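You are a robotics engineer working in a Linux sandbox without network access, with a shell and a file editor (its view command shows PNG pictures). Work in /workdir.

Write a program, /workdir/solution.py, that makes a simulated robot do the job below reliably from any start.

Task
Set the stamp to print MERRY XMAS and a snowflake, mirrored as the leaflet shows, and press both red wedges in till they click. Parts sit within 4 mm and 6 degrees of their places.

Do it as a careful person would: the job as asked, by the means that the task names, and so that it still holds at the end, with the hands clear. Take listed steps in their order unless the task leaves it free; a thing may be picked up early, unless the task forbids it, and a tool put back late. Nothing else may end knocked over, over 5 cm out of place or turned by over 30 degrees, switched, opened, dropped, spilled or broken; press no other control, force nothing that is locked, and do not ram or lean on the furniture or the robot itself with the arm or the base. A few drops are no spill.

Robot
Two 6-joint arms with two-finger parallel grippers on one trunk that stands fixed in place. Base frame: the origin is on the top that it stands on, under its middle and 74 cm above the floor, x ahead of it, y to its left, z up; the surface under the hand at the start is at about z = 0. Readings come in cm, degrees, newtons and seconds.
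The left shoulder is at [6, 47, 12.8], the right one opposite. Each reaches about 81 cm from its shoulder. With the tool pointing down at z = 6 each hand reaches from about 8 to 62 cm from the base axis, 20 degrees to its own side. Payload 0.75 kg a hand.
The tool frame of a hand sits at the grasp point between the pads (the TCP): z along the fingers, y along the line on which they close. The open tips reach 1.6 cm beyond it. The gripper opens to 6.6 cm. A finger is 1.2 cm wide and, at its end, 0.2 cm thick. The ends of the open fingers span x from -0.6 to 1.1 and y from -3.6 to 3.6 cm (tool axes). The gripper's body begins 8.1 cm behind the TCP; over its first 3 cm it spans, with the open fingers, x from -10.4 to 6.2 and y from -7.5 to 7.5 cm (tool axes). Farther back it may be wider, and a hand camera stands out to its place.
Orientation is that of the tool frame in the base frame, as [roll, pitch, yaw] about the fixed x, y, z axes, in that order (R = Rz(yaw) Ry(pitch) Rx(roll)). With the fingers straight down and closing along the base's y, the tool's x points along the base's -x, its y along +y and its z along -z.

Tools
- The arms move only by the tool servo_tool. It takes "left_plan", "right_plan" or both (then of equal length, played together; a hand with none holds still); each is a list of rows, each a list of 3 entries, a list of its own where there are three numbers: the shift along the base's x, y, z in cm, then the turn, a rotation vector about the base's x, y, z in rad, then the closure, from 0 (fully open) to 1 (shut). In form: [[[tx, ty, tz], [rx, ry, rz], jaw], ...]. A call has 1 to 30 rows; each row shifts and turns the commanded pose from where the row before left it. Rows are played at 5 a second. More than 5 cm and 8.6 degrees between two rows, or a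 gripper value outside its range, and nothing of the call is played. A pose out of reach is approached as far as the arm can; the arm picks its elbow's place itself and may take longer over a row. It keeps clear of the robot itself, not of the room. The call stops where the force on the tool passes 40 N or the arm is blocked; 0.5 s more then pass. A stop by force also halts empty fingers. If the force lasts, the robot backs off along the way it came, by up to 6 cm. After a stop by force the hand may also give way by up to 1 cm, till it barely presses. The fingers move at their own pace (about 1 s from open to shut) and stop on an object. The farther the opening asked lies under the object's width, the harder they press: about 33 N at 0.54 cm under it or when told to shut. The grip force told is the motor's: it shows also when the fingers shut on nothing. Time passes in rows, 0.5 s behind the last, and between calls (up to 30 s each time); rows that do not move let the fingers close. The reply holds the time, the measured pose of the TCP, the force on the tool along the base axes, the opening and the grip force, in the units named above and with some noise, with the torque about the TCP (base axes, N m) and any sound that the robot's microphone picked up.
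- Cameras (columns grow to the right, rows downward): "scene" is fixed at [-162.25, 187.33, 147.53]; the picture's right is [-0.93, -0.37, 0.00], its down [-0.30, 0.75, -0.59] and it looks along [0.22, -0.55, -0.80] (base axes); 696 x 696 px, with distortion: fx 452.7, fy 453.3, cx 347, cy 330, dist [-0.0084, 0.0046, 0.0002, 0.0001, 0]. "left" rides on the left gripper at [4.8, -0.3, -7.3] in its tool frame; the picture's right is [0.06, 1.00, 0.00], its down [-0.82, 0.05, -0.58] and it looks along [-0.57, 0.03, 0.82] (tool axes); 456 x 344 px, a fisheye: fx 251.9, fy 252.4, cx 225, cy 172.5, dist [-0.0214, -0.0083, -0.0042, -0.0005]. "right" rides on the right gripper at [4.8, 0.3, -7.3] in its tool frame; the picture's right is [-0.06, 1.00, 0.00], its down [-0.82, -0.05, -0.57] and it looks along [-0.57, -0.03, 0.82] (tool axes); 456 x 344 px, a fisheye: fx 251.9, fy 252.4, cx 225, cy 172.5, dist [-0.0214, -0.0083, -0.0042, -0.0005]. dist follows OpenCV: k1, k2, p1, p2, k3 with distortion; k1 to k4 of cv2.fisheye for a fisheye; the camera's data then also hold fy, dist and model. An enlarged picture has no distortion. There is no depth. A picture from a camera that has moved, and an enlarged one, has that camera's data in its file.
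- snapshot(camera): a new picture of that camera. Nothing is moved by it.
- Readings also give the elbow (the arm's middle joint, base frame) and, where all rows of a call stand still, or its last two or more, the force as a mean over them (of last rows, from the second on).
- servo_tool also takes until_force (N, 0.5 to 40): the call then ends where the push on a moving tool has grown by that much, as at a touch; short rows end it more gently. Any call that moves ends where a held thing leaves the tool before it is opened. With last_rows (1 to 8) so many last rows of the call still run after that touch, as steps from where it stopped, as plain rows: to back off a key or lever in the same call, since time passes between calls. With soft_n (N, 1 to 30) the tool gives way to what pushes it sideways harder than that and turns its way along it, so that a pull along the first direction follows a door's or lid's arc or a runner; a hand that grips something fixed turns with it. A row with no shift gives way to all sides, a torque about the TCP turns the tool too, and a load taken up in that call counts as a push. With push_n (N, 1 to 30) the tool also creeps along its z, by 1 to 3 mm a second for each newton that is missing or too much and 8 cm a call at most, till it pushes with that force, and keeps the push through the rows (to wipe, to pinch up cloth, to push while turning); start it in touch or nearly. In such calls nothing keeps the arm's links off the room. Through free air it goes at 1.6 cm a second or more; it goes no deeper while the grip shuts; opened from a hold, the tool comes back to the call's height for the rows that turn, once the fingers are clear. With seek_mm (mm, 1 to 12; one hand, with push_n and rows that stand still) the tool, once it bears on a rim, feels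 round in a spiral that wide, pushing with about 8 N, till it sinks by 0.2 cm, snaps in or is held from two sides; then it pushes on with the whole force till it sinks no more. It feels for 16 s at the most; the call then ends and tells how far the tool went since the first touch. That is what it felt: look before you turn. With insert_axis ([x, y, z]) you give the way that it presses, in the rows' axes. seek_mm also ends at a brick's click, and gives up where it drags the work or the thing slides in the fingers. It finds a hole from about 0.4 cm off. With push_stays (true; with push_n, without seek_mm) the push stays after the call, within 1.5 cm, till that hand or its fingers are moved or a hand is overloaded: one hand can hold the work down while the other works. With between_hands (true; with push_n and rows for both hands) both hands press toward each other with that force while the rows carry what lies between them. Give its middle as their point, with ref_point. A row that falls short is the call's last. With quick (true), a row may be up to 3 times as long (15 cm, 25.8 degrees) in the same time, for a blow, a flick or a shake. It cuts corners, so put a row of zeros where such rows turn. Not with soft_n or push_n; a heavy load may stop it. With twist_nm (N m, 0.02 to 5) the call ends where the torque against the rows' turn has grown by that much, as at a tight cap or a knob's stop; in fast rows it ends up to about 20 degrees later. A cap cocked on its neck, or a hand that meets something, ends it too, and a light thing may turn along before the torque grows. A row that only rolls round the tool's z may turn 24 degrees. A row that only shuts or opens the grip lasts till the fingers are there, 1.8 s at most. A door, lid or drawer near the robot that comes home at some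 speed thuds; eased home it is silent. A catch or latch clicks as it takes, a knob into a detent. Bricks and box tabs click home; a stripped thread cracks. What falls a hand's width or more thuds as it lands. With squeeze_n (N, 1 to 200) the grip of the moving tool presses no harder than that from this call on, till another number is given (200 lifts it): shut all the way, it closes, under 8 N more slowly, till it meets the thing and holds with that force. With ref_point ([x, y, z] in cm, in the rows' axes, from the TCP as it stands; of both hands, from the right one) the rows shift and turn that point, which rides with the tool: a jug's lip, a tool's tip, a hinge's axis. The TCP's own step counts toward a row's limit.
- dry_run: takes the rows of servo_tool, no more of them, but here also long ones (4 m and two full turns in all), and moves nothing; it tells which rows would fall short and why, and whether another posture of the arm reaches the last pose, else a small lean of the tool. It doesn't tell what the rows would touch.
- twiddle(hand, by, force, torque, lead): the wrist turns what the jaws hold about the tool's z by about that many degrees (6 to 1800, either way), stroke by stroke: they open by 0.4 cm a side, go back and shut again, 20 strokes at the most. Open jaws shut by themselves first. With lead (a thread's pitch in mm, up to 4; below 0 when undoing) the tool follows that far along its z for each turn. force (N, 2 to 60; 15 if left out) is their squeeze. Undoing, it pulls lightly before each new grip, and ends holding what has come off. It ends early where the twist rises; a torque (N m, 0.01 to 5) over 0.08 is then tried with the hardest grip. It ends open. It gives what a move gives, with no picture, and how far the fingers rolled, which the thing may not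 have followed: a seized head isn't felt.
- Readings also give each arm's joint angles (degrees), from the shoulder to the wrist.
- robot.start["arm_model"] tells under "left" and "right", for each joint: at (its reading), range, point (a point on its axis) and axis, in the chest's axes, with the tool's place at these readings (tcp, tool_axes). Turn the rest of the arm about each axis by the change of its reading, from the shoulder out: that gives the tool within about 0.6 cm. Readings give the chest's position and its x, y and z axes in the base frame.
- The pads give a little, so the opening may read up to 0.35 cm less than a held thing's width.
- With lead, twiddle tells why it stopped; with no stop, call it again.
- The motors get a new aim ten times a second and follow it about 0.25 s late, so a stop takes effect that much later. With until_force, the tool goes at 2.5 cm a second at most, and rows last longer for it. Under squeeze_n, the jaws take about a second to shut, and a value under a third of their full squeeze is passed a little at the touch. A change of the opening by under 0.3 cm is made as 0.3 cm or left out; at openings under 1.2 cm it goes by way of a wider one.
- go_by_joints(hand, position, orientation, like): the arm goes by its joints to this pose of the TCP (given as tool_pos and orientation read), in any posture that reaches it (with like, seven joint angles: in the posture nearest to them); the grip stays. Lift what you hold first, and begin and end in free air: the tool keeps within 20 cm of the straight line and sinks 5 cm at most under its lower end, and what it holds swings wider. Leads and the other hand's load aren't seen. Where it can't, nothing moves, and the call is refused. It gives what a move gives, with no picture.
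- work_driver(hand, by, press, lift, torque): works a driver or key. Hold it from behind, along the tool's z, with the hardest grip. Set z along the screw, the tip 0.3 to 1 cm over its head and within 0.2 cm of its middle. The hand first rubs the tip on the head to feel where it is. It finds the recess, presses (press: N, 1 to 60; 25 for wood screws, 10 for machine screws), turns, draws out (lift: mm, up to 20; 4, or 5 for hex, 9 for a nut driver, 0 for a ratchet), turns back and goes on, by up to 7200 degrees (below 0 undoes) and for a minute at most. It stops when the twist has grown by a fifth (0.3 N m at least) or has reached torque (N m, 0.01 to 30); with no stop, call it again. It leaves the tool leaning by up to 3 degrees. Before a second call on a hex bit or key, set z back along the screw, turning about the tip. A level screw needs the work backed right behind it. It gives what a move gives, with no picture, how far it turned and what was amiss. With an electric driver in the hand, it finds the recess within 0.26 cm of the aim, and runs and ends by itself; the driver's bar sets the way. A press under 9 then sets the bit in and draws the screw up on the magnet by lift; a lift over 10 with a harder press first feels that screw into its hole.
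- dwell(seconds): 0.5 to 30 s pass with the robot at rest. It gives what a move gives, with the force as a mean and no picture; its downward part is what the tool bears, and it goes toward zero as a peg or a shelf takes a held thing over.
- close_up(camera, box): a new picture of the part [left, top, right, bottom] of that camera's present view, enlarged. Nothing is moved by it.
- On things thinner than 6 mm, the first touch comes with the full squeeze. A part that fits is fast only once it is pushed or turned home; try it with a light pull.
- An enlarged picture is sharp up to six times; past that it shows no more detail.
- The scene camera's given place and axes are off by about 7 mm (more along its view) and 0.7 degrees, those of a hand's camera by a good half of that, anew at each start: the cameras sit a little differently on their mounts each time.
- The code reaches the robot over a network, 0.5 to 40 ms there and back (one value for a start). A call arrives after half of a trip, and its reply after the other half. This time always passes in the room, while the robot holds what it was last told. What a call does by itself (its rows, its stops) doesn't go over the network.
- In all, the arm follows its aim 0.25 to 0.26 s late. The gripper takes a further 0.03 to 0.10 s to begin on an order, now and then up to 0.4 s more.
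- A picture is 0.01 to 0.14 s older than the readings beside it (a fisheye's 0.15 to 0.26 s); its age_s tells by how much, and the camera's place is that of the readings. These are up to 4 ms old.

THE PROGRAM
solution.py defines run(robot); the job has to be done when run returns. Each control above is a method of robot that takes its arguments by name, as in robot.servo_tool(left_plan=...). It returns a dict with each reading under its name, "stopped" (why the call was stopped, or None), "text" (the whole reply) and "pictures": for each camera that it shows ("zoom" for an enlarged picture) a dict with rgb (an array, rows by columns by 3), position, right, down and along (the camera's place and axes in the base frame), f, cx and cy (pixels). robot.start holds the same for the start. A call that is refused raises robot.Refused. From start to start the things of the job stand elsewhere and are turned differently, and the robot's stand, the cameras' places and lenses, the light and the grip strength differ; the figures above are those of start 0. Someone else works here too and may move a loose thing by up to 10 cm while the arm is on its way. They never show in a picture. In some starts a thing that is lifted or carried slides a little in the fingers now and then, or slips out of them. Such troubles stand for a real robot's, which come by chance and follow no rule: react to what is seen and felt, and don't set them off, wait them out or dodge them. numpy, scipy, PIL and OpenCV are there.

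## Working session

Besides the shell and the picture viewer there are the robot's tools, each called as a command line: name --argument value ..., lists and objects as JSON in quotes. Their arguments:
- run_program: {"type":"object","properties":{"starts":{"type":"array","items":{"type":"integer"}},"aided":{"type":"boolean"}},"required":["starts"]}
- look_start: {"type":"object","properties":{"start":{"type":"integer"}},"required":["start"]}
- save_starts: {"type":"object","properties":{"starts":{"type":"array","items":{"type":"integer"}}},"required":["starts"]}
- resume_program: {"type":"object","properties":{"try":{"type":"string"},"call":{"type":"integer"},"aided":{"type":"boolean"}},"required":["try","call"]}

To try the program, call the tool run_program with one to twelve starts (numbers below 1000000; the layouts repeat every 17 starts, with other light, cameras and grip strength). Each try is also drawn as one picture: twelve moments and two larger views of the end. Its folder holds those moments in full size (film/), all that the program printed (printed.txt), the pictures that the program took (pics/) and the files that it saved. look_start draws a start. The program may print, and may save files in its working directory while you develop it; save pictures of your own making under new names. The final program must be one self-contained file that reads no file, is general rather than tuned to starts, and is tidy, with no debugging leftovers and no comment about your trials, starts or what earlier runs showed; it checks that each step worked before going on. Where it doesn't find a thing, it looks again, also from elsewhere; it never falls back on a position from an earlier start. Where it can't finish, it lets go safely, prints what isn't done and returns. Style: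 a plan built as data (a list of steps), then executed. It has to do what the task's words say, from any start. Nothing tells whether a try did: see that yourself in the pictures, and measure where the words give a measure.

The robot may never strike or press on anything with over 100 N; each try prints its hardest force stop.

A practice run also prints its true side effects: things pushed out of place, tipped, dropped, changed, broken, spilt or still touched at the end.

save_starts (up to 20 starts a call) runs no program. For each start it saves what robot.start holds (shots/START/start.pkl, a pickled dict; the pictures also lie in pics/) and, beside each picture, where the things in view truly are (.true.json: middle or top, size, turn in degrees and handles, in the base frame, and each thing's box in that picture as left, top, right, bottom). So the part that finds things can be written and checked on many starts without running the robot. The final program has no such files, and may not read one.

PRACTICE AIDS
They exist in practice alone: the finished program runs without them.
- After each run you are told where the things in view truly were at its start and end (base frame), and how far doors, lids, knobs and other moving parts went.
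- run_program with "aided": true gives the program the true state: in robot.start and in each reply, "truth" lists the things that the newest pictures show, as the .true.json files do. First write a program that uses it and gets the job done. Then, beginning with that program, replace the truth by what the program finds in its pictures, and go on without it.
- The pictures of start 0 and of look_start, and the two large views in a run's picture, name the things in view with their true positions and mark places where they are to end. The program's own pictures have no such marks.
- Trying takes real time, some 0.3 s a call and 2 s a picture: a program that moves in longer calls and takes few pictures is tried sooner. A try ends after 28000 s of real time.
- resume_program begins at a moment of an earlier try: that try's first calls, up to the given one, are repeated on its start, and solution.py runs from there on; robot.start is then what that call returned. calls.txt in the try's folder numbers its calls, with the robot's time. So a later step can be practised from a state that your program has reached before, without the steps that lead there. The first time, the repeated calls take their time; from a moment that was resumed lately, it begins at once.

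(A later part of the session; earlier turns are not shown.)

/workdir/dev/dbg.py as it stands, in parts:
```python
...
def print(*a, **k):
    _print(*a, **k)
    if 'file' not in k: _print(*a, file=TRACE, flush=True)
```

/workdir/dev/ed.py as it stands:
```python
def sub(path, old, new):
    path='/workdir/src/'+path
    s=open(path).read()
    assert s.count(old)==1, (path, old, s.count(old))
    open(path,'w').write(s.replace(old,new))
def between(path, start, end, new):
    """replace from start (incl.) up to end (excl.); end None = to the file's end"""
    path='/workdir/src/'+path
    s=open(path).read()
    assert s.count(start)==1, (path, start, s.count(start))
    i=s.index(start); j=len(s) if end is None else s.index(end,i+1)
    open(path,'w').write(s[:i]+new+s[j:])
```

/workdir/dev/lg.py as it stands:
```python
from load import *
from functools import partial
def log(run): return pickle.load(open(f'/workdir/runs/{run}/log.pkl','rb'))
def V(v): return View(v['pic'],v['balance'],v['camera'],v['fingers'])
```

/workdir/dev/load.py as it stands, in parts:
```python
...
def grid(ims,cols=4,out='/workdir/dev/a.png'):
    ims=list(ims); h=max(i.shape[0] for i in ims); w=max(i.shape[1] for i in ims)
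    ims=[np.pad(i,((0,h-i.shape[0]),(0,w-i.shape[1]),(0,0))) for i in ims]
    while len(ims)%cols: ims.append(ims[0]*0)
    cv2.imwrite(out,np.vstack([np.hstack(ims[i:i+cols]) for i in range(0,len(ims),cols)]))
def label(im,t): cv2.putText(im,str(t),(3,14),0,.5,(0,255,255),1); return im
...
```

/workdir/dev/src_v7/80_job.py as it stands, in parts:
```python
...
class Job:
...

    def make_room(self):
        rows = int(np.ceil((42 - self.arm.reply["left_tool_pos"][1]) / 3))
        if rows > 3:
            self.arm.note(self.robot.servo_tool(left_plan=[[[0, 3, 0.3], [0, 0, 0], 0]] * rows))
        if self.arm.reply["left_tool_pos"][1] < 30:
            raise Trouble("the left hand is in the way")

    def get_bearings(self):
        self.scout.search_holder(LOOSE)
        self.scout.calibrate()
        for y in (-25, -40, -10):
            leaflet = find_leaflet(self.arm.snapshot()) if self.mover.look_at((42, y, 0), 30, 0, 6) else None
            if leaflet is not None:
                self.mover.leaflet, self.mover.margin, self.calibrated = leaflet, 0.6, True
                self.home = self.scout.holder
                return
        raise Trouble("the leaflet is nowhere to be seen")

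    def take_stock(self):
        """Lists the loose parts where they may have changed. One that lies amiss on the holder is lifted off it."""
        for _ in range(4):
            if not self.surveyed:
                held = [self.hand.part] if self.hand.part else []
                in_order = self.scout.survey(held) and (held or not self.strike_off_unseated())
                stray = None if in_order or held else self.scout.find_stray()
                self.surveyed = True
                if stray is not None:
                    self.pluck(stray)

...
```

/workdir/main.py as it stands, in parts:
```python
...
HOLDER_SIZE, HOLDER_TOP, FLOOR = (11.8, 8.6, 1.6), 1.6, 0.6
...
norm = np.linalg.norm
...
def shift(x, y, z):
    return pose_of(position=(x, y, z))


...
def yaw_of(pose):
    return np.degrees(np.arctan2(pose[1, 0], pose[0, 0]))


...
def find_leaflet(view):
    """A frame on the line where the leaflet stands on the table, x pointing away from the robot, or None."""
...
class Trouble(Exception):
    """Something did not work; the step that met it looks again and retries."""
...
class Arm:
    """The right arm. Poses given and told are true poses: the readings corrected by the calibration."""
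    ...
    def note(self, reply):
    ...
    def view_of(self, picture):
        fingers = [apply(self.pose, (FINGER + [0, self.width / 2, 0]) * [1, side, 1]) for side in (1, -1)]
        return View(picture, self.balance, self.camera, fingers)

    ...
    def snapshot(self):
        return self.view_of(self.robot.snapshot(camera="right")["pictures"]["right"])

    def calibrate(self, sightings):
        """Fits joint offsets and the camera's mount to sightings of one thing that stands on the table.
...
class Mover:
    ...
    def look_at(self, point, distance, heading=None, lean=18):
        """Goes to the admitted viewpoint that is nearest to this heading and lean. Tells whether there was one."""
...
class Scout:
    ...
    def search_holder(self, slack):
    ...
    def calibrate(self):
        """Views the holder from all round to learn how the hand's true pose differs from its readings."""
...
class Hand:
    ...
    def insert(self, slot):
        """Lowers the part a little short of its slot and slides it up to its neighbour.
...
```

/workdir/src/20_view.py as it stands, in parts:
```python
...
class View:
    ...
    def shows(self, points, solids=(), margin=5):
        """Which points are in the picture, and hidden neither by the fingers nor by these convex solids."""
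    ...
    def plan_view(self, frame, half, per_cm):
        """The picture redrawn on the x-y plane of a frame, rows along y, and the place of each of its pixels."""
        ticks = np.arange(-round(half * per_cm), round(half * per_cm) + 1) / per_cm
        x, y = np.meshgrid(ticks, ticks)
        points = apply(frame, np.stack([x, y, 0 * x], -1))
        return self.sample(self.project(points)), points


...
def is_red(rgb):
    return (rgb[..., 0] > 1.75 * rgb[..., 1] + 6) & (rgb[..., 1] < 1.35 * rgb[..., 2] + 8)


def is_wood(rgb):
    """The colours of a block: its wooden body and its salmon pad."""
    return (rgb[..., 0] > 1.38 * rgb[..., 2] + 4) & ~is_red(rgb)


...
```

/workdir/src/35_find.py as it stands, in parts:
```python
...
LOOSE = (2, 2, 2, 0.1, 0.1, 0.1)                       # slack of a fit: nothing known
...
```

View /workdir/runs/031_start109/film.png

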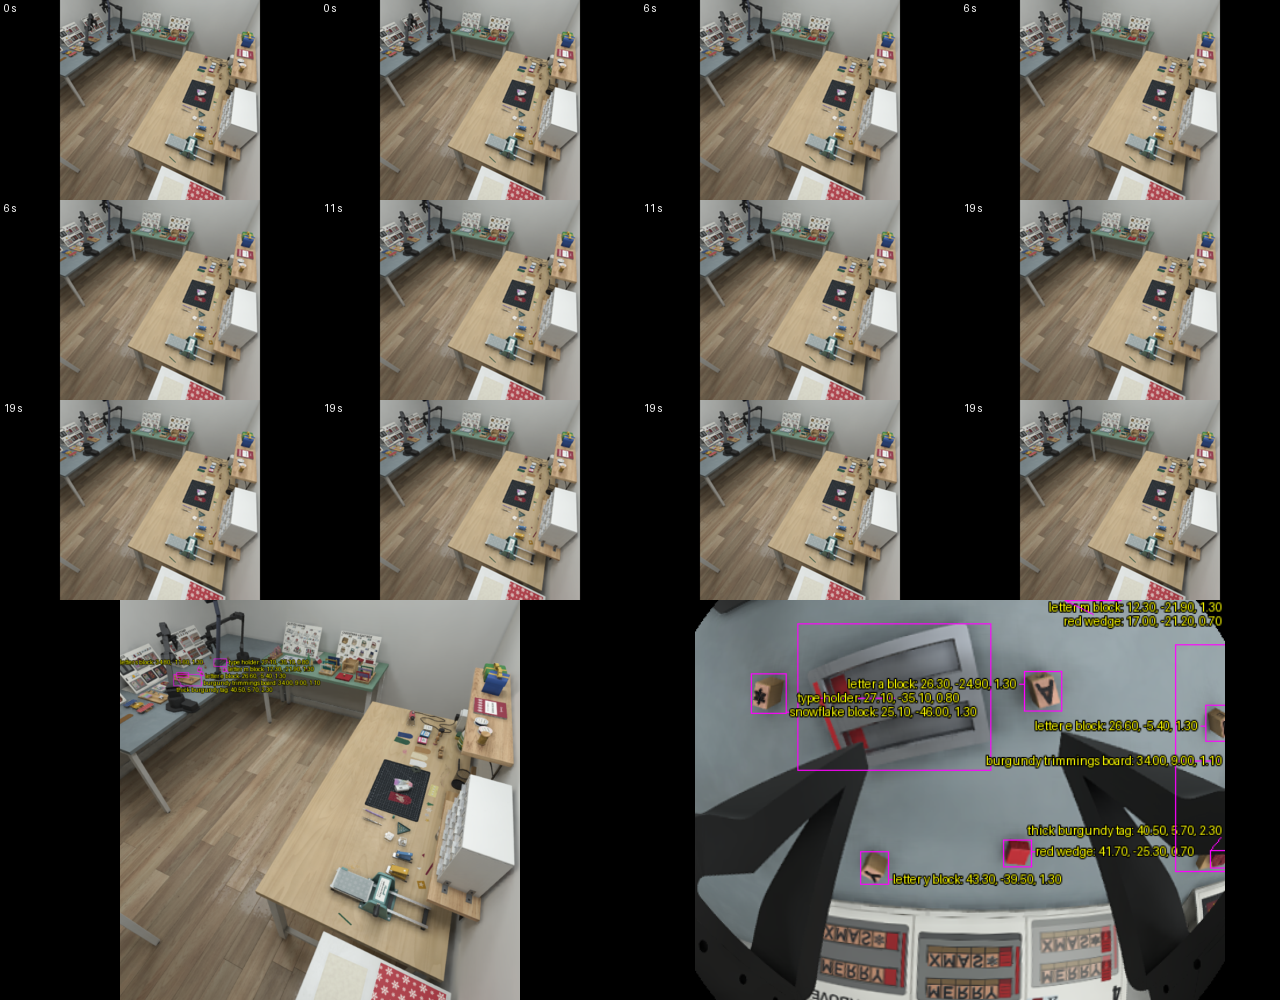

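save_starts --starts '[109]'

```text
shots/109: start.pkl, pics/000_scene.true.json, pics/000_right.true.json, pics/000_left.true.json
```

```bash
cd /workdir && python3 - <<'E'
import pickle
s=pickle.load(open(f'/workdir/shots/109/start.pkl','rb'))
print(s['left_tool_pos'], s['left_orientation'], s['left_joint angles'], s['left_elbow'], s['right_tool_pos'], s['right_joint angles'], s['right_orientation'])
print(s['arm_model']['left']['range'])
E
cat > solution.py <<'E'
def run(robot):
    plan = [[[0, 3, 0.3], [0, 0, 0], 0]] * 14
    print(robot.dry_run(left_plan=plan)["text"])
    r = robot.servo_tool(left_plan=plan)
    print(r["text"])
    r = robot.servo_tool(left_plan=plan[:5])
    print(r["text"])
E
```

```text
[28.7, -1.28, 20.82] [179.0, -0.5, 179.6] [64.8, 51.3, 0.0, 11.3, 0.1, 118.6, 64.4] [17.5, 22.5, 26.9] [31.57, -42.5, 33.75] [10.1, -14.6, 0.0, 84.4, -0.1, 111.3, 9.9] [-179.8, -0.9, -179.9]
[[-175.0, 175.0], [-104.0, 70.0], [0.0, 0.0], [2.0, 178.0], [-175.0, 175.0], [-105.0, 126.0], [-175.0, 175.0]]
```

run_program --starts '[109]' --aided true

```text
start 109: the program ran to its end; ended at 5 s after 3 calls; force stops 0; side effects: none; picture: runs/033_start109/film.png
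truly, at the start (base frame, cm): type holder middle [27.1, -35.1, 0.8], turned 101.0 degrees; letter m block middle [12.3, -21.9, 1.3], turned 173.0 degrees; letter e block middle [26.6, -5.4, 1.3], turned -56.0 degrees; letter r block middle [8.2, -29.4, 1.3], turned 155.0 degrees; letter r block middle [36.7, -42.1, 1.3], turned 172.0 degrees; letter y block middle [43.3, -39.5, 1.3], turned -41.0 degrees; letter x block middle [32.6, -18.5, 1.3], turned 29.0 degrees; letter m block middle [43.3, -56.1, 1.3], turned 124.0 degrees; letter a block middle [26.3, -24.9, 1.3], turned -70.0 degrees; letter s block middle [34.8, -11.6, 1.3], turned 146.0 degrees; snowflake block middle [25.1, -46.0, 1.3], turned 66.0 degrees; red wedge middle [17.0, -21.2, 0.7], turned -47.0 degrees; red wedge middle [41.7, -25.3, 0.7], turned -9.0 degrees; gold joy topper middle [25.5, 9.0, 2.5], turned -90.0 degrees; thick burgundy tag middle [40.5, 5.7, 2.3], turned -90.0 degrees; burgundy trimmings board middle [34.0, 9.0, 1.1], turned -90.0 degrees
truly, at the end (base frame, cm): type holder middle [27.1, -35.1, 0.8], turned 101.0 degrees; letter m block middle [12.3, -21.9, 1.3], turned 173.0 degrees; letter e block middle [26.6, -5.4, 1.3], turned -56.0 degrees; letter r block middle [8.2, -29.4, 1.3], turned 155.0 degrees; letter r block middle [36.7, -42.1, 1.3], turned 172.0 degrees; letter y block middle [43.3, -39.5, 1.3], turned -41.0 degrees; letter x block middle [32.6, -18.5, 1.3], turned 29.0 degrees; letter m block middle [43.3, -56.1, 1.3], turned 124.0 degrees; letter a block middle [26.3, -24.9, 1.3], turned -70.0 degrees; letter s block middle [34.8, -11.6, 1.3], turned 146.0 degrees; snowflake block middle [25.1, -46.0, 1.3], turned 66.0 degrees; red wedge middle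 [17.0, -21.2, 0.7], turned -47.0 degrees; red wedge middle [41.7, -25.3, 0.7], turned -9.0 degrees; thick burgundy tag middle [40.5, 5.7, 2.3], turned -90.0 degrees; gold jewel middle [38.5, 13.0, 2.5], turned -90.0 degrees; gold jewel middle [44.0, 13.0, 2.5], turned -90.0 degrees
every row is in reach
time_s: 4.1
left_tool_pos: [38.33, 7.67, 26.01]
left_orientation: [-178.8, 0.8, 179.9]
left_ft_force: [-1.6, 1.8, -1.9]
left_moment: [0.03, 0.08, -0.05]
left_grip_width: 6.6
left_grasp_force: 0.0
left_joint angles: [50.5, 50.4, 0.0, 1.3, 0.2, 127.0, 50.5]
left_elbow: [23.08, 26.18, 27.38]
right_tool_pos: [31.55, -42.49, 33.74]
right_orientation: [-179.9, -0.9, -179.9]
right_ft_force: [0.9, 1.2, 0.9]
right_moment: [-0.02, 0.04, -0.02]
right_grip_width: 6.6
right_grasp_force: 0.0
right_joint angles: [10.0, -14.6, 0.0, 84.4, 0.1, 111.2, 9.9]
right_elbow: [4.22, -47.3, 43.3]
left joints allow a turn about the tool's z of: [0.0, 0.0]
chest position: [0.01, 0.0, 12.8]
chest axes: [[1.0, 0.0, 0.0], [0.0, 1.0, 0.0], [0.0, 0.0, 1.0]]
stops so far: 1
stopped in row 14 (left hand): the arm was blocked; the commanded pose is now the measured one
time_s: 4.8
left_tool_pos: [38.33, 7.67, 26.01]
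left_orientation: [-178.8, 0.8, 179.9]
left_ft_force: [-1.5, 0.8, -2.1]
left_moment: [0.05, 0.06, -0.06]
left_grip_width: 6.6
left_grasp_force: 0.0
left_joint angles: [50.5, 50.4, 0.0, 1.3, 0.2, 127.0, 50.5]
left_elbow: [23.08, 26.18, 27.38]
left hand out of reach, approached as far as the arm can: row 1 (row 1: joint 3, 5 at its end (1 is at the shoulder); short by 2.9 cm and 0.0 degrees)
right_tool_pos: [31.55, -42.49, 33.74]
right_orientation: [-179.9, -0.9, -179.9]
right_ft_force: [1.7, -0.3, 1.1]
right_moment: [-0.06, 0.05, -0.02]
right_grip_width: 6.6
right_grasp_force: 0.0
right_joint angles: [10.0, -14.6, 0.0, 84.4, 0.1, 111.2, 9.9]
right_elbow: [4.22, -47.3, 43.3]
left joints allow a turn about the tool's z of: [0.0, 0.0]
chest position: [0.01, 0.0, 12.8]
chest axes: [[1.0, 0.0, 0.0], [0.0, 1.0, 0.0], [0.0, 0.0, 1.0]]
stops so far: 1
```

save_starts --starts '[200,201,202,203,204,205,206,207,208,209,210,211,212,213,214,215,216,217,218,219]'

```text
shots/200: start.pkl, pics/000_scene.true.json, pics/000_right.true.json, pics/000_left.true.json
shots/201: start.pkl, pics/000_scene.true.json, pics/000_right.true.json, pics/000_left.true.json
shots/202: start.pkl, pics/000_scene.true.json, pics/000_right.true.json, pics/000_left.true.json
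shots/203: start.pkl, pics/000_scene.true.json, pics/000_right.true.json, pics/000_left.true.json
shots/204: start.pkl, pics/000_scene.true.json, pics/000_right.true.json, pics/000_left.true.json
shots/205: start.pkl, pics/000_scene.true.json, pics/000_right.true.json, pics/000_left.true.json
shots/206: start.pkl, pics/000_scene.true.json, pics/000_right.true.json, pics/000_left.true.json
shots/207: start.pkl, pics/000_scene.true.json, pics/000_right.true.json, pics/000_left.true.json
shots/208: start.pkl, pics/000_scene.true.json, pics/000_right.true.json, pics/000_left.true.json
shots/209: start.pkl, pics/000_scene.true.json, pics/000_right.true.json, pics/000_left.true.json
shots/210: start.pkl, pics/000_scene.true.json, pics/000_right.true.json, pics/000_left.true.json
shots/211: start.pkl, pics/000_scene.true.json, pics/000_right.true.json, pics/000_left.true.json
shots/212: start.pkl, pics/000_scene.true.json, pics/000_right.true.json, pics/000_left.true.json
shots/213: start.pkl, pics/000_scene.true.json, pics/000_right.true.json, pics/000_left.true.json
shots/214: start.pkl, pics/000_scene.true.json, pics/000_right.true.json, pics/000_left.true.json
shots/215: start.pkl, pics/000_scene.true.json, pics/000_right.true.json, pics/000_left.true.json
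shots/216: start.pkl, pics/000_scene.true.json, pics/000_right.true.json, pics/000_left.true.json
shots/217: start.pkl, pics/000_scene.true.json, pics/000_right.true.json, pics/000_left.true.json
shots/218: start.pkl, pics/000_scene.true.json, pics/000_right.true.json, pics/000_left.true.json
shots/219: start.pkl, pics/000_scene.true.json, pics/000_right.true.json, pics/000_left.true.json
```

save_starts --starts '[220,221,222,223,224,225,226,227,228,229,230,231,232,233,234,235,236,237,238,239]'

```text
shots/220: start.pkl, pics/000_scene.true.json, pics/000_right.true.json, pics/000_left.true.json
shots/221: start.pkl, pics/000_scene.true.json, pics/000_right.true.json, pics/000_left.true.json
shots/222: start.pkl, pics/000_scene.true.json, pics/000_right.true.json, pics/000_left.true.json
shots/223: start.pkl, pics/000_scene.true.json, pics/000_right.true.json, pics/000_left.true.json
shots/224: start.pkl, pics/000_scene.true.json, pics/000_right.true.json, pics/000_left.true.json
shots/225: start.pkl, pics/000_scene.true.json, pics/000_right.true.json, pics/000_left.true.json
shots/226: start.pkl, pics/000_scene.true.json, pics/000_right.true.json, pics/000_left.true.json
shots/227: start.pkl, pics/000_scene.true.json, pics/000_right.true.json, pics/000_left.true.json
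shots/228: start.pkl, pics/000_scene.true.json, pics/000_right.true.json, pics/000_left.true.json
shots/229: start.pkl, pics/000_scene.true.json, pics/000_right.true.json, pics/000_left.true.json
shots/230: start.pkl, pics/000_scene.true.json, pics/000_right.true.json, pics/000_left.true.json
shots/231: start.pkl, pics/000_scene.true.json, pics/000_right.true.json, pics/000_left.true.json
shots/232: start.pkl, pics/000_scene.true.json, pics/000_right.true.json, pics/000_left.true.json
shots/233: start.pkl, pics/000_scene.true.json, pics/000_right.true.json, pics/000_left.true.json
shots/234: start.pkl, pics/000_scene.true.json, pics/000_right.true.json, pics/000_left.true.json
shots/235: start.pkl, pics/000_scene.true.json, pics/000_right.true.json, pics/000_left.true.json
shots/236: start.pkl, pics/000_scene.true.json, pics/000_right.true.json, pics/000_left.true.json
shots/237: start.pkl, pics/000_scene.true.json, pics/000_right.true.json, pics/000_left.true.json
shots/238: start.pkl, pics/000_scene.true.json, pics/000_right.true.json, pics/000_left.true.json
shots/239: start.pkl, pics/000_scene.true.json, pics/000_right.true.json, pics/000_left.true.json
```

save_starts --starts '[5240,15241,25242,35243,45244,55245,65246,75247,85248,95249,105250,205251,305252,405253,505254,605255,705256,805257,905258,995259]'

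```text
shots/5240: start.pkl, pics/000_scene.true.json, pics/000_right.true.json, pics/000_left.true.json
shots/15241: start.pkl, pics/000_scene.true.json, pics/000_right.true.json, pics/000_left.true.json
shots/25242: start.pkl, pics/000_scene.true.json, pics/000_right.true.json, pics/000_left.true.json
shots/35243: start.pkl, pics/000_scene.true.json, pics/000_right.true.json, pics/000_left.true.json
shots/45244: start.pkl, pics/000_scene.true.json, pics/000_right.true.json, pics/000_left.true.json
shots/55245: start.pkl, pics/000_scene.true.json, pics/000_right.true.json, pics/000_left.true.json
shots/65246: start.pkl, pics/000_scene.true.json, pics/000_right.true.json, pics/000_left.true.json
shots/75247: start.pkl, pics/000_scene.true.json, pics/000_right.true.json, pics/000_left.true.json
shots/85248: start.pkl, pics/000_scene.true.json, pics/000_right.true.json, pics/000_left.true.json
shots/95249: start.pkl, pics/000_scene.true.json, pics/000_right.true.json, pics/000_left.true.json
shots/105250: start.pkl, pics/000_scene.true.json, pics/000_right.true.json, pics/000_left.true.json
shots/205251: start.pkl, pics/000_scene.true.json, pics/000_right.true.json, pics/000_left.true.json
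shots/305252: start.pkl, pics/000_scene.true.json, pics/000_right.true.json, pics/000_left.true.json
shots/405253: start.pkl, pics/000_scene.true.json, pics/000_right.true.json, pics/000_left.true.json
shots/505254: start.pkl, pics/000_scene.true.json, pics/000_right.true.json, pics/000_left.true.json
shots/605255: start.pkl, pics/000_scene.true.json, pics/000_right.true.json, pics/000_left.true.json
shots/705256: start.pkl, pics/000_scene.true.json, pics/000_right.true.json, pics/000_left.true.json
shots/805257: start.pkl, pics/000_scene.true.json, pics/000_right.true.json, pics/000_left.true.json
shots/905258: start.pkl, pics/000_scene.true.json, pics/000_right.true.json, pics/000_left.true.json
shots/995259: start.pkl, pics/000_scene.true.json, pics/000_right.true.json, pics/000_left.true.json
```

```bash
cd /workdir && python3 - <<'E'
import sys; sys.path.insert(0,'dev')
from load import *
import os
rows=[]
class R: pass
for d in sorted(map(int,os.listdir('shots'))):
    s=pickle.load(open(f'shots/{d}/start.pkl','rb'))
    r=R(); r.start=s
    arm=Arm(r); lf=find_leaflet(arm.view_of(s['pictures']['right']))
    things={t['name']:t for f in glob.glob(f'shots/{d}/pics/*.true.json') for t in (lambda j: j if isinstance(j,list) else j.get('things',j))(json.load(open(f)))}
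    board=[(k[:4],v.get('middle')) for k,v in things.items() if 'board' in k]
    rows.append((d,d%17,np.round(s['left_tool_pos']).tolist(),s['left_joint angles'][3],np.round(s['right_tool_pos']).tolist(),None if lf is None else (round(lf[0,3]),round(yaw_of(lf))),np.round(110/arm.balance).tolist(),board))
for r in rows:
    if r[0]>16: print(*r)
E
```

```text
109 7 [29.0, -1.0, 21.0] 11.3 [32.0, -42.0, 34.0] (52, -5) [121.0, 134.0, 138.0] [('burg', None)]
200 13 [40.0, 47.0, 29.0] 80.0 [30.0, -39.0, 30.0] (56, 2) [138.0, 143.0, 140.0] [('rain', None)]
201 14 [40.0, 47.0, 27.0] 85.3 [30.0, -34.0, 28.0] (50, 0) [115.0, 124.0, 130.0] [('rain', None)]
202 15 [40.0, 47.0, 24.0] 92.5 [28.0, -39.0, 24.0] (54, 7) [110.0, 112.0, 110.0] [('rain', None)]
203 16 [40.0, 47.0, 23.0] 93.8 [32.0, -39.0, 24.0] (50, -2) [76.0, 79.0, 76.0] [('rain', None)]
204 0 [39.0, 47.0, 20.0] 99.4 [28.0, -31.0, 34.0] (52, 3) [102.0, 111.0, 115.0] [('rain', None)]
205 1 [29.0, -0.0, 21.0] 27.9 [33.0, -45.0, 28.0] (53, -2) [84.0, 88.0, 85.0] [('burg', None)]
206 2 [29.0, -1.0, 21.0] 24.6 [32.0, -27.0, 30.0] (50, 2) [133.0, 136.0, 130.0] [('burg', None)]
207 3 [40.0, 47.0, 26.0] 87.1 [25.0, -37.0, 27.0] (54, 0) [85.0, 92.0, 94.0] [('rain', None)]
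208 4 [29.0, 1.0, 21.0] 37.7 [37.0, -44.0, 30.0] (53, 3) [103.0, 109.0, 111.0] [('burg', None)]
209 5 [39.0, 47.0, 20.0] 99.4 [38.0, -46.0, 31.0] (48, 4) [105.0, 114.0, 112.0] [('rain', None)]
210 6 [29.0, 1.0, 21.0] 37.9 [27.0, -22.0, 32.0] (51, 0) [99.0, 107.0, 106.0] [('burg', None)]
211 7 [40.0, 47.0, 25.0] 90.7 [31.0, -47.0, 25.0] (52, -4) [90.0, 93.0, 91.0] [('rain', None)]
212 8 [29.0, 0.0, 21.0] 32.1 [29.0, -34.0, 24.0] (49, -5) [86.0, 102.0, 115.0] [('burg', None)]
213 9 [39.0, 47.0, 20.0] 99.4 [31.0, -39.0, 34.0] (55, 9) [108.0, 115.0, 113.0] [('rain', None)]
214 10 [40.0, 47.0, 24.0] 92.5 [28.0, -41.0, 24.0] (53, 1) [96.0, 101.0, 104.0] [('rain', None)]
215 11 [39.0, 47.0, 20.0] 99.4 [31.0, -47.0, 32.0] (48, 3) [77.0, 79.0, 79.0] [('rain', None)]
216 12 [40.0, 47.0, 27.0] 86.1 [31.0, -36.0, 28.0] (52, -4) [81.0, 87.0, 92.0] [('rain', None)]
217 13 [40.0, 47.0, 25.0] 90.9 [25.0, -38.0, 25.0] (56, 3) [110.0, 118.0, 121.0] [('rain', None)]
218 14 [40.0, 47.0, 28.0] 84.3 [33.0, -49.0, 28.0] (50, -3) [108.0, 112.0, 110.0] [('rain', None)]
219 15 [40.0, 47.0, 23.0] 94.4 [27.0, -37.0, 23.0] (54, 7) [109.0, 109.0, 103.0] [('rain', None)]
220 16 [39.0, 47.0, 20.0] 99.3 [32.0, -35.0, 33.0] (50, -1) [112.0, 119.0, 119.0] [('rain', None)]
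221 0 [39.0, 47.0, 20.0] 99.4 [32.0, -40.0, 32.0] (52, 1) [108.0, 111.0, 105.0] [('rain', None)]
222 1 [40.0, 47.0, 27.0] 85.8 [28.0, -37.0, 28.0] (52, -3) [84.0, 92.0, 94.0] [('rain', None)]
223 2 [29.0, 0.0, 21.0] 30.9 [33.0, -37.0, 32.0] (50, 0) [81.0, 88.0, 89.0] [('burg', None)]
224 3 [39.0, 47.0, 20.0] 99.4 [28.0, -39.0, 31.0] (54, 2) [116.0, 123.0, 128.0] [('rain', None)]
225 4 [40.0, 47.0, 23.0] 94.3 [36.0, -35.0, 24.0] (54, 3) [100.0, 109.0, 111.0] [('rain', None)]
226 5 [39.0, 47.0, 20.0] 99.4 [32.0, -37.0, 32.0] (53, 5) [93.0, 99.0, 99.0] [('rain', None)]
227 6 [29.0, -0.0, 21.0] 29.2 [36.0, -41.0, 27.0] (52, -2) [94.0, 106.0, 111.0] [('burg', None)]
228 7 [40.0, 47.0, 28.0] 84.3 [29.0, -34.0, 28.0] (53, -5) [90.0, 95.0, 98.0] [('rain', None)]
229 8 [39.0, 47.0, 20.0] 99.4 [28.0, -31.0, 32.0] (50, -4) [99.0, 108.0, 107.0] [('rain', None)]
230 9 [40.0, 47.0, 26.0] 89.0 [34.0, -38.0, 26.0] (55, 9) [141.0, 146.0, 141.0] [('rain', None)]
231 10 [29.0, -0.0, 21.0] 29.0 [34.0, -47.0, 31.0] (52, 0) [117.0, 125.0, 125.0] [('burg', None)]
232 11 [40.0, 47.0, 25.0] 90.7 [33.0, -49.0, 25.0] (48, 3) [97.0, 98.0, 95.0] [('rain', None)]
233 12 [40.0, 47.0, 29.0] 80.1 [35.0, -47.0, 30.0] None [125.0, 131.0, 130.0] [('rain', None)]
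234 13 [40.0, 47.0, 28.0] 83.9 [31.0, -48.0, 29.0] (53, 1) [107.0, 113.0, 116.0] [('rain', None)]
235 14 [40.0, 47.0, 26.0] 88.5 [34.0, -38.0, 27.0] (50, -1) [127.0, 143.0, 156.0] [('rain', None)]
236 15 [40.0, 47.0, 23.0] 94.1 [29.0, -43.0, 24.0] (52, 5) [98.0, 115.0, 117.0] [('rain', None)]
237 16 [39.0, 47.0, 20.0] 99.3 [29.0, -40.0, 31.0] (49, -2) [91.0, 98.0, 100.0] [('rain', None)]
238 0 [39.0, 47.0, 20.0] 99.4 [34.0, -47.0, 34.0] (51, 2) [95.0, 101.0, 99.0] [('rain', None)]
239 1 [39.0, 47.0, 20.0] 99.4 [28.0, -31.0, 33.0] (52, -1) [114.0, 123.0, 121.0] [('rain', None)]
5240 4 [39.0, 47.0, 20.0] 99.4 [33.0, -32.0, 31.0] (54, 3) [96.0, 104.0, 105.0] [('rain', None)]
15241 9 [40.0, 47.0, 27.0] 85.9 [34.0, -43.0, 28.0] (53, 8) [134.0, 142.0, 145.0] [('rain', None)]
25242 14 [40.0, 47.0, 24.0] 92.9 [35.0, -40.0, 24.0] (50, -2) [91.0, 95.0, 95.0] [('rain', None)]
35243 2 [29.0, 2.0, 23.0] 33.1 [40.0, -42.0, 26.0] (52, 0) [102.0, 107.0, 109.0] [('burg', None)]
45244 7 [40.0, 47.0, 20.0] 99.3 [33.0, -47.0, 33.0] (31, 0) [89.0, 103.0, 106.0] [('rain', None)]
55245 12 [29.0, -1.0, 21.0] 23.2 [32.0, -45.0, 26.0] (52, -5) [93.0, 96.0, 94.0] [('burg', None)]
65246 0 [29.0, -0.0, 21.0] 30.2 [33.0, -50.0, 32.0] (51, 2) [143.0, 153.0, 159.0] [('burg', None)]
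75247 5 [39.0, 47.0, 20.0] 99.4 [32.0, -45.0, 32.0] (51, 5) [145.0, 150.0, 152.0] [('rain', None)]
85248 10 [39.0, 47.0, 20.0] 99.4 [33.0, -49.0, 30.0] (52, 0) [105.0, 119.0, 120.0] [('rain', None)]
95249 15 [39.0, 47.0, 20.0] 99.3 [27.0, -41.0, 32.0] (53, 4) [113.0, 125.0, 125.0] [('rain', None)]
105250 3 [40.0, 47.0, 25.0] 91.1 [35.0, -47.0, 25.0] (53, 0) [118.0, 120.0, 113.0] [('rain', None)]
205251 10 [39.0, 47.0, 20.0] 99.4 [36.0, -48.0, 32.0] (31, 1) [100.0, 107.0, 113.0] [('rain', None)]
305252 0 [40.0, 47.0, 28.0] 84.5 [31.0, -38.0, 28.0] (52, 2) [112.0, 113.0, 111.0] [('rain', None)]
405253 7 [29.0, -0.0, 21.0] 29.8 [35.0, -38.0, 28.0] (52, -5) [100.0, 108.0, 111.0] [('burg', None)]
505254 14 [29.0, -1.0, 21.0] 24.1 [36.0, -41.0, 32.0] (50, 0) [105.0, 112.0, 113.0] [('burg', None)]
605255 4 [29.0, -0.0, 21.0] 30.5 [30.0, -42.0, 34.0] (53, 2) [102.0, 106.0, 104.0] [('burg', None)]
705256 11 [40.0, 47.0, 25.0] 90.1 [33.0, -43.0, 26.0] (48, 3) [96.0, 104.0, 105.0] [('rain', None)]
805257 1 [39.0, 47.0, 20.0] 99.4 [30.0, -34.0, 30.0] (53, -2) [107.0, 111.0, 111.0] [('rain', None)]
905258 8 [29.0, -0.0, 21.0] 29.8 [28.0, -31.0, 33.0] (49, -3) [117.0, 121.0, 118.0] [('burg', None)]
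995259 11 [39.0, 47.0, 20.0] 99.4 [35.0, -41.0, 31.0] (48, 3) [104.0, 109.0, 108.0] [('rain', None)]
```

```bash
cd /workdir && cat > dev/leaf.py <<'E'
import sys; sys.path.insert(0,'/workdir/dev')
from load import *
class R: pass
ims=[]
for d in sys.argv[1:]:
    s=pickle.load(open(f'/workdir/shots/{d}/start.pkl','rb')); r=R(); r.start=s
    arm=Arm(r); view=arm.view_of(s['pictures']['right'])
    image, places = view.plan_view(shift(55, -25, 0), 24, 4)
    paper = (image[..., 0] > 135) & (image[..., 0] > image[..., 2] + 5) & ~is_wood(image) & ~is_red(image)
    paper &= view.shows(places)
    a=np.clip(image[...,::-1],0,255).astype(np.uint8); b=a.copy(); b[paper]=(0,255,0)
    ims+=[label(s['pictures']['right']['rgb'][...,::-1].copy(),d),cv2.resize(a,(344,344)),cv2.resize(b,(344,344))]
grid(ims,3)
E
python3 dev/leaf.py 45244 205251 233 209
```

```text
(no output)
```

View /workdir/dev/a.png

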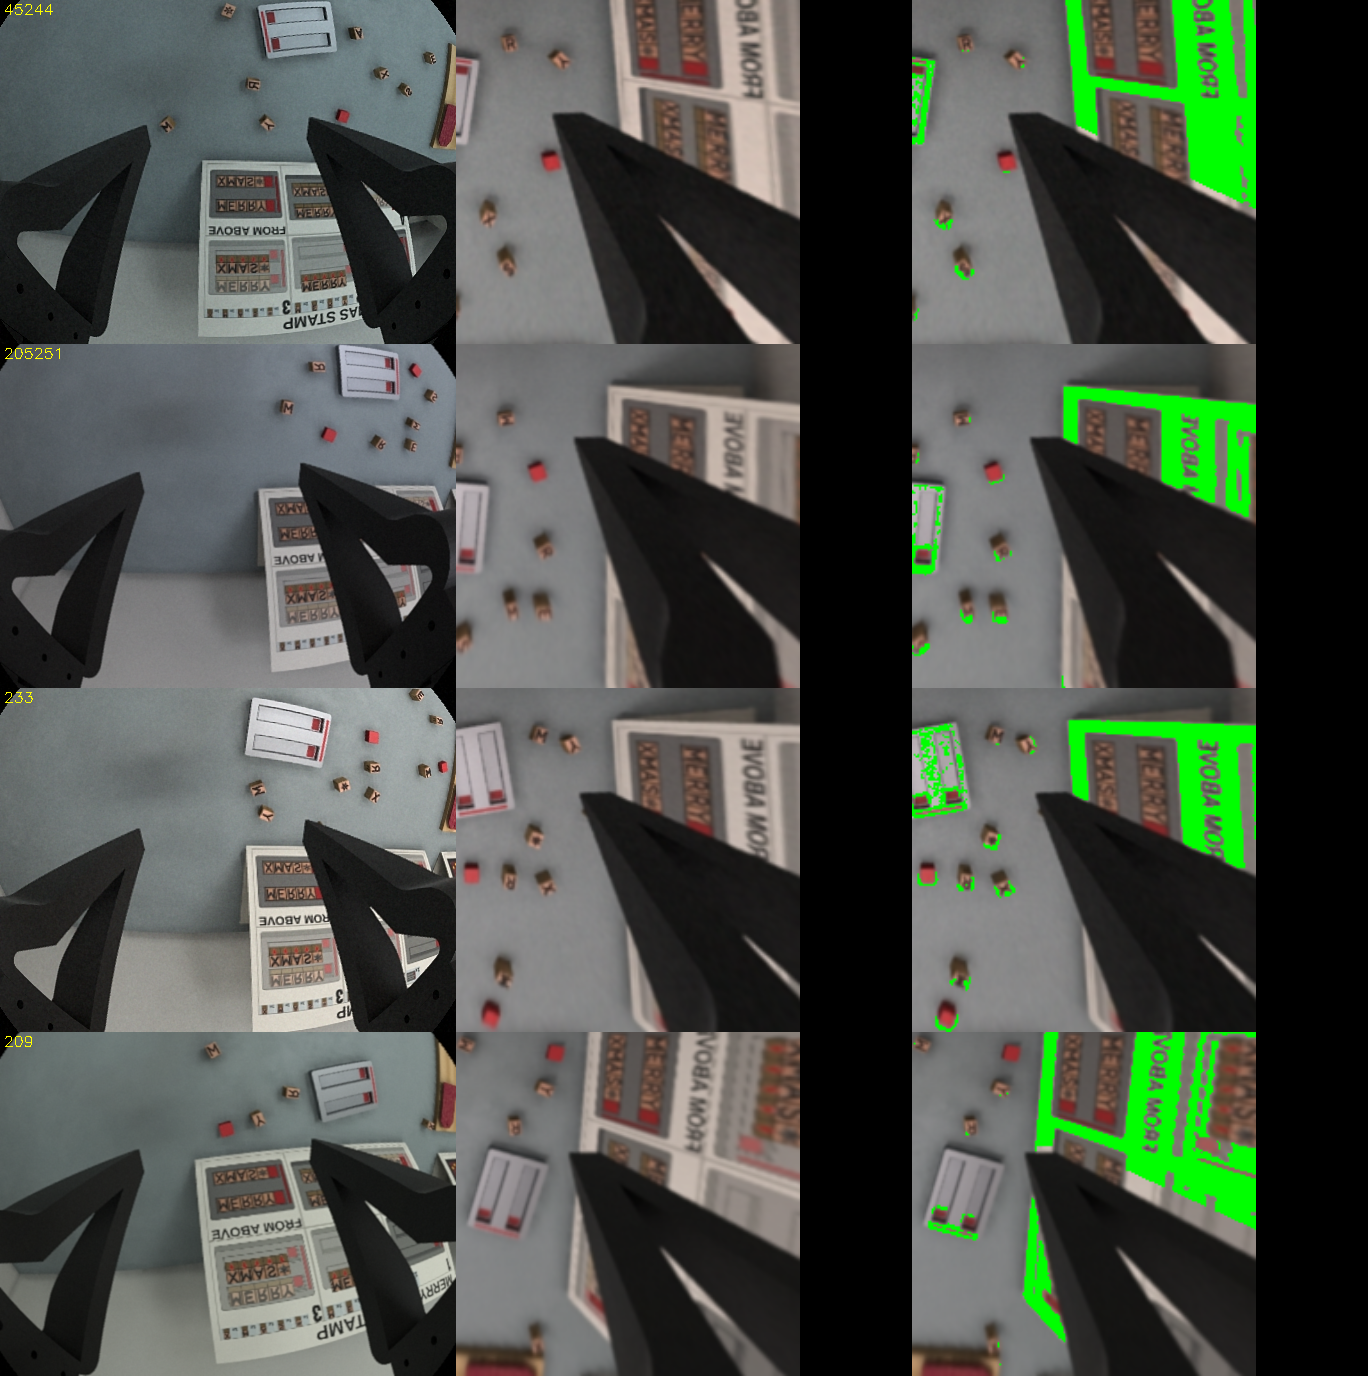

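```bash
cd /workdir && python3 - <<'E'
import sys; sys.path.insert(0,'dev')
from ed import *
sub('35_find.py','''    paper &= view.shows(places)
''','''    _, labels, extents, _ = cv2.connectedComponentsWithStats(np.uint8(paper & view.shows(places)))
    paper = (labels > 0) & (extents[labels, 2:4].max(-1) > 4 * norm(HOLDER_SIZE) + 6)      # larger than the holder
''')
between('80_job.py','    def make_room(self):','    def take_stock(self):','''    def make_room(self):
        """Parks the left hand ahead of its shoulder. It goes by its joints, since the arm may be fully stretched."""
        if self.arm.reply["left_tool_pos"][1] < 33:
            self.arm.note(self.robot.go_by_joints(hand="left", position=[30, 43, 27], orientation=[180, 0, 180],
                                                  like=[10, -15, 0, 100, 0, 95, 10]))
        if self.arm.reply["left_tool_pos"][1] < 33:
            raise Trouble("the left hand is in the way")

    def look_for_leaflet(self):
        for y in (-25, -40, -10):
            leaflet = find_leaflet(self.arm.snapshot()) if self.mover.look_at((42, y, 0), 30, 0, 6) else None
            if leaflet is not None:
                self.mover.leaflet = leaflet
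                return
        raise Trouble("the leaflet is nowhere to be seen")

    def get_bearings(self):
        if self.mover.leaflet is None:
            self.look_for_leaflet()
        self.scout.search_holder(LOOSE)
        self.scout.calibrate()
        self.look_for_leaflet()
        self.mover.margin, self.calibrated, self.home = 0.6, True, self.scout.holder

''')
E
python3 - <<'E'
import sys; sys.path.insert(0,'/workdir/dev')
from lg import *
import os, collections
class R: pass
by=collections.defaultdict(list); post=collections.defaultdict(list)
for d in sorted(map(int,os.listdir('/workdir/shots'))):
    s=pickle.load(open(f'/workdir/shots/{d}/start.pkl','rb')); r=R(); r.start=s
    arm=Arm(r); lf=find_leaflet(arm.view_of(s['pictures']['right']))
    by[d%17].append(None if lf is None else (round(lf[0,3]-np.tan(np.radians(yaw_of(lf)))*(-25-lf[1,3])),round(yaw_of(lf))))
for d in sorted(glob.glob('/workdir/runs/02[3-9]_start*')+glob.glob('/workdir/runs/030_start*')):
    try: L=log(d.split('/')[-1])
    except Exception: continue
    for v in L['views'][:25]:
        if 'get_bearings' in v['who'][-1:]:
            lf=find_leaflet(V(v)); post[int(d.split('start')[1])%17].append(None if lf is None else (round(lf[0,3]-np.tan(np.radians(yaw_of(lf)))*(-25-lf[1,3]),1),round(yaw_of(lf))))
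for k in range(17): print(k,by[k],'|',[None if p is None else (float(p[0]),p[1]) for p in post[k]])
E
```

```text
0 [(51, 0), (51, 3), (51, 1), None, None, (51, 2)] | [(53.0, 1), (52.9, 1), (53.0, 0)]
1 [(52, -4), (54, -2), (53, -3), (52, -2), (53, -2)] | [(50.8, 0), (50.9, -1)]
2 [(49, 1), (50, 1), (50, 0), (52, -1)] | [(53.0, 0), (52.8, 0), (52.8, 0), (53.0, 0)]
3 [(54, 0), (54, 0), (53, 1), (53, 0)] | [(51.4, 1), (51.8, 0), (51.8, 0)]
4 [(53, 3), (52, 3), (53, 3), (53, 3), (52, 2)] | [(52.0, 0), (51.8, 0), (51.8, 0)]
5 [(52, 7), (48, 4), (51, 5), (49, 5)] | [(49.4, 2), (49.3, 1)]
6 [(53, -1), (51, 0), (53, -2)] | [(53.5, 0), (53.4, -1), (53.2, -1)]
7 [(54, -5), (54, -5), (54, -4), (55, -5), (55, -5), (54, -5)] | [(51.6, -2), (51.5, -1), (51.5, -1)]
8 [(52, -5), (50, -5), (50, -4), (50, -3)] | [(52.2, -1), (52.0, 0), (52.0, -2)]
9 [(50, 8), (51, 9), (51, 9), (50, 9)] | [(51.5, 1), (51.5, 3), (51.6, 3), (51.6, 2), (51.5, 3)]
10 [(53, 0), (53, 1), (52, 0), (52, 0), (53, -2)] | [(53.2, 0), (53.0, 0), (53.2, 0), (52.9, 1), (53.2, 0), (53.1, -1), (52.9, 1), (52.9, 1)]
11 [(48, 4), (47, 3), (47, 3), (47, 3), (47, 3)] | [(48.3, 3), (59.8, 0), (60.0, 0), (59.8, 0), (48.1, 1)]
12 [(54, -5), (53, -4), (54, -4), (54, -5)] | [(51.8, -2), (51.7, -1)]
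13 [(53, 1), (55, 2), (55, 3), (52, 3)] | [(50.9, 3), (51.0, 3), (51.0, 3)]
14 [(50, -1), (50, 0), (51, -3), (51, -1), (51, -2), (50, 0)] | [(52.9, -1), (52.7, -1), (52.9, -1)]
15 [(51, 5), (51, 7), (52, 7), (51, 7), (51, 4)] | [(51.8, 0), (51.7, 1)]
16 [(49, -1), (51, -2), (50, -1), (50, -1)] | [(52.2, -1), (52.1, -1)]
```

```bash
cd /workdir && cat > dev/leaf.py <<'E'
import sys; sys.path.insert(0,'/workdir/dev')
from lg import *
class R: pass
ims=[]
for d in sys.argv[1:]:
    if '_' in d:
        L=log(d); v=[v for v in L['views'][:25] if 'get_bearings' in v['who'][-1:]][0]; view=V(v); pic=v['pic']
        print(d, L['views'][30]['state']['leaflet'][:2,3])
    else:
        s=pickle.load(open(f'/workdir/shots/{d}/start.pkl','rb')); r=R(); r.start=s
        arm=Arm(r); pic=s['pictures']['right']; view=arm.view_of(pic)
    image, places = view.plan_view(shift(55, -25, 0), 24, 4)
    paper = (image[..., 0] > 135) & (image[..., 0] > image[..., 2] + 5) & ~is_wood(image) & ~is_red(image)
    paper &= view.shows(places)
    a=np.clip(image[...,::-1],0,255).astype(np.uint8); b=a.copy(); b[paper]=(0,255,0)
    ims+=[label(pic['rgb'][...,::-1].copy(),d),cv2.resize(a,(344,344)),cv2.resize(b,(344,344))]
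grid(ims,3)
E
python3 dev/leaf.py 024_start62 030_start79 238 65246
```

```text
024_start62 [ 48.75 -35.5 ]
030_start79 [ 48.25 -33.75]
```

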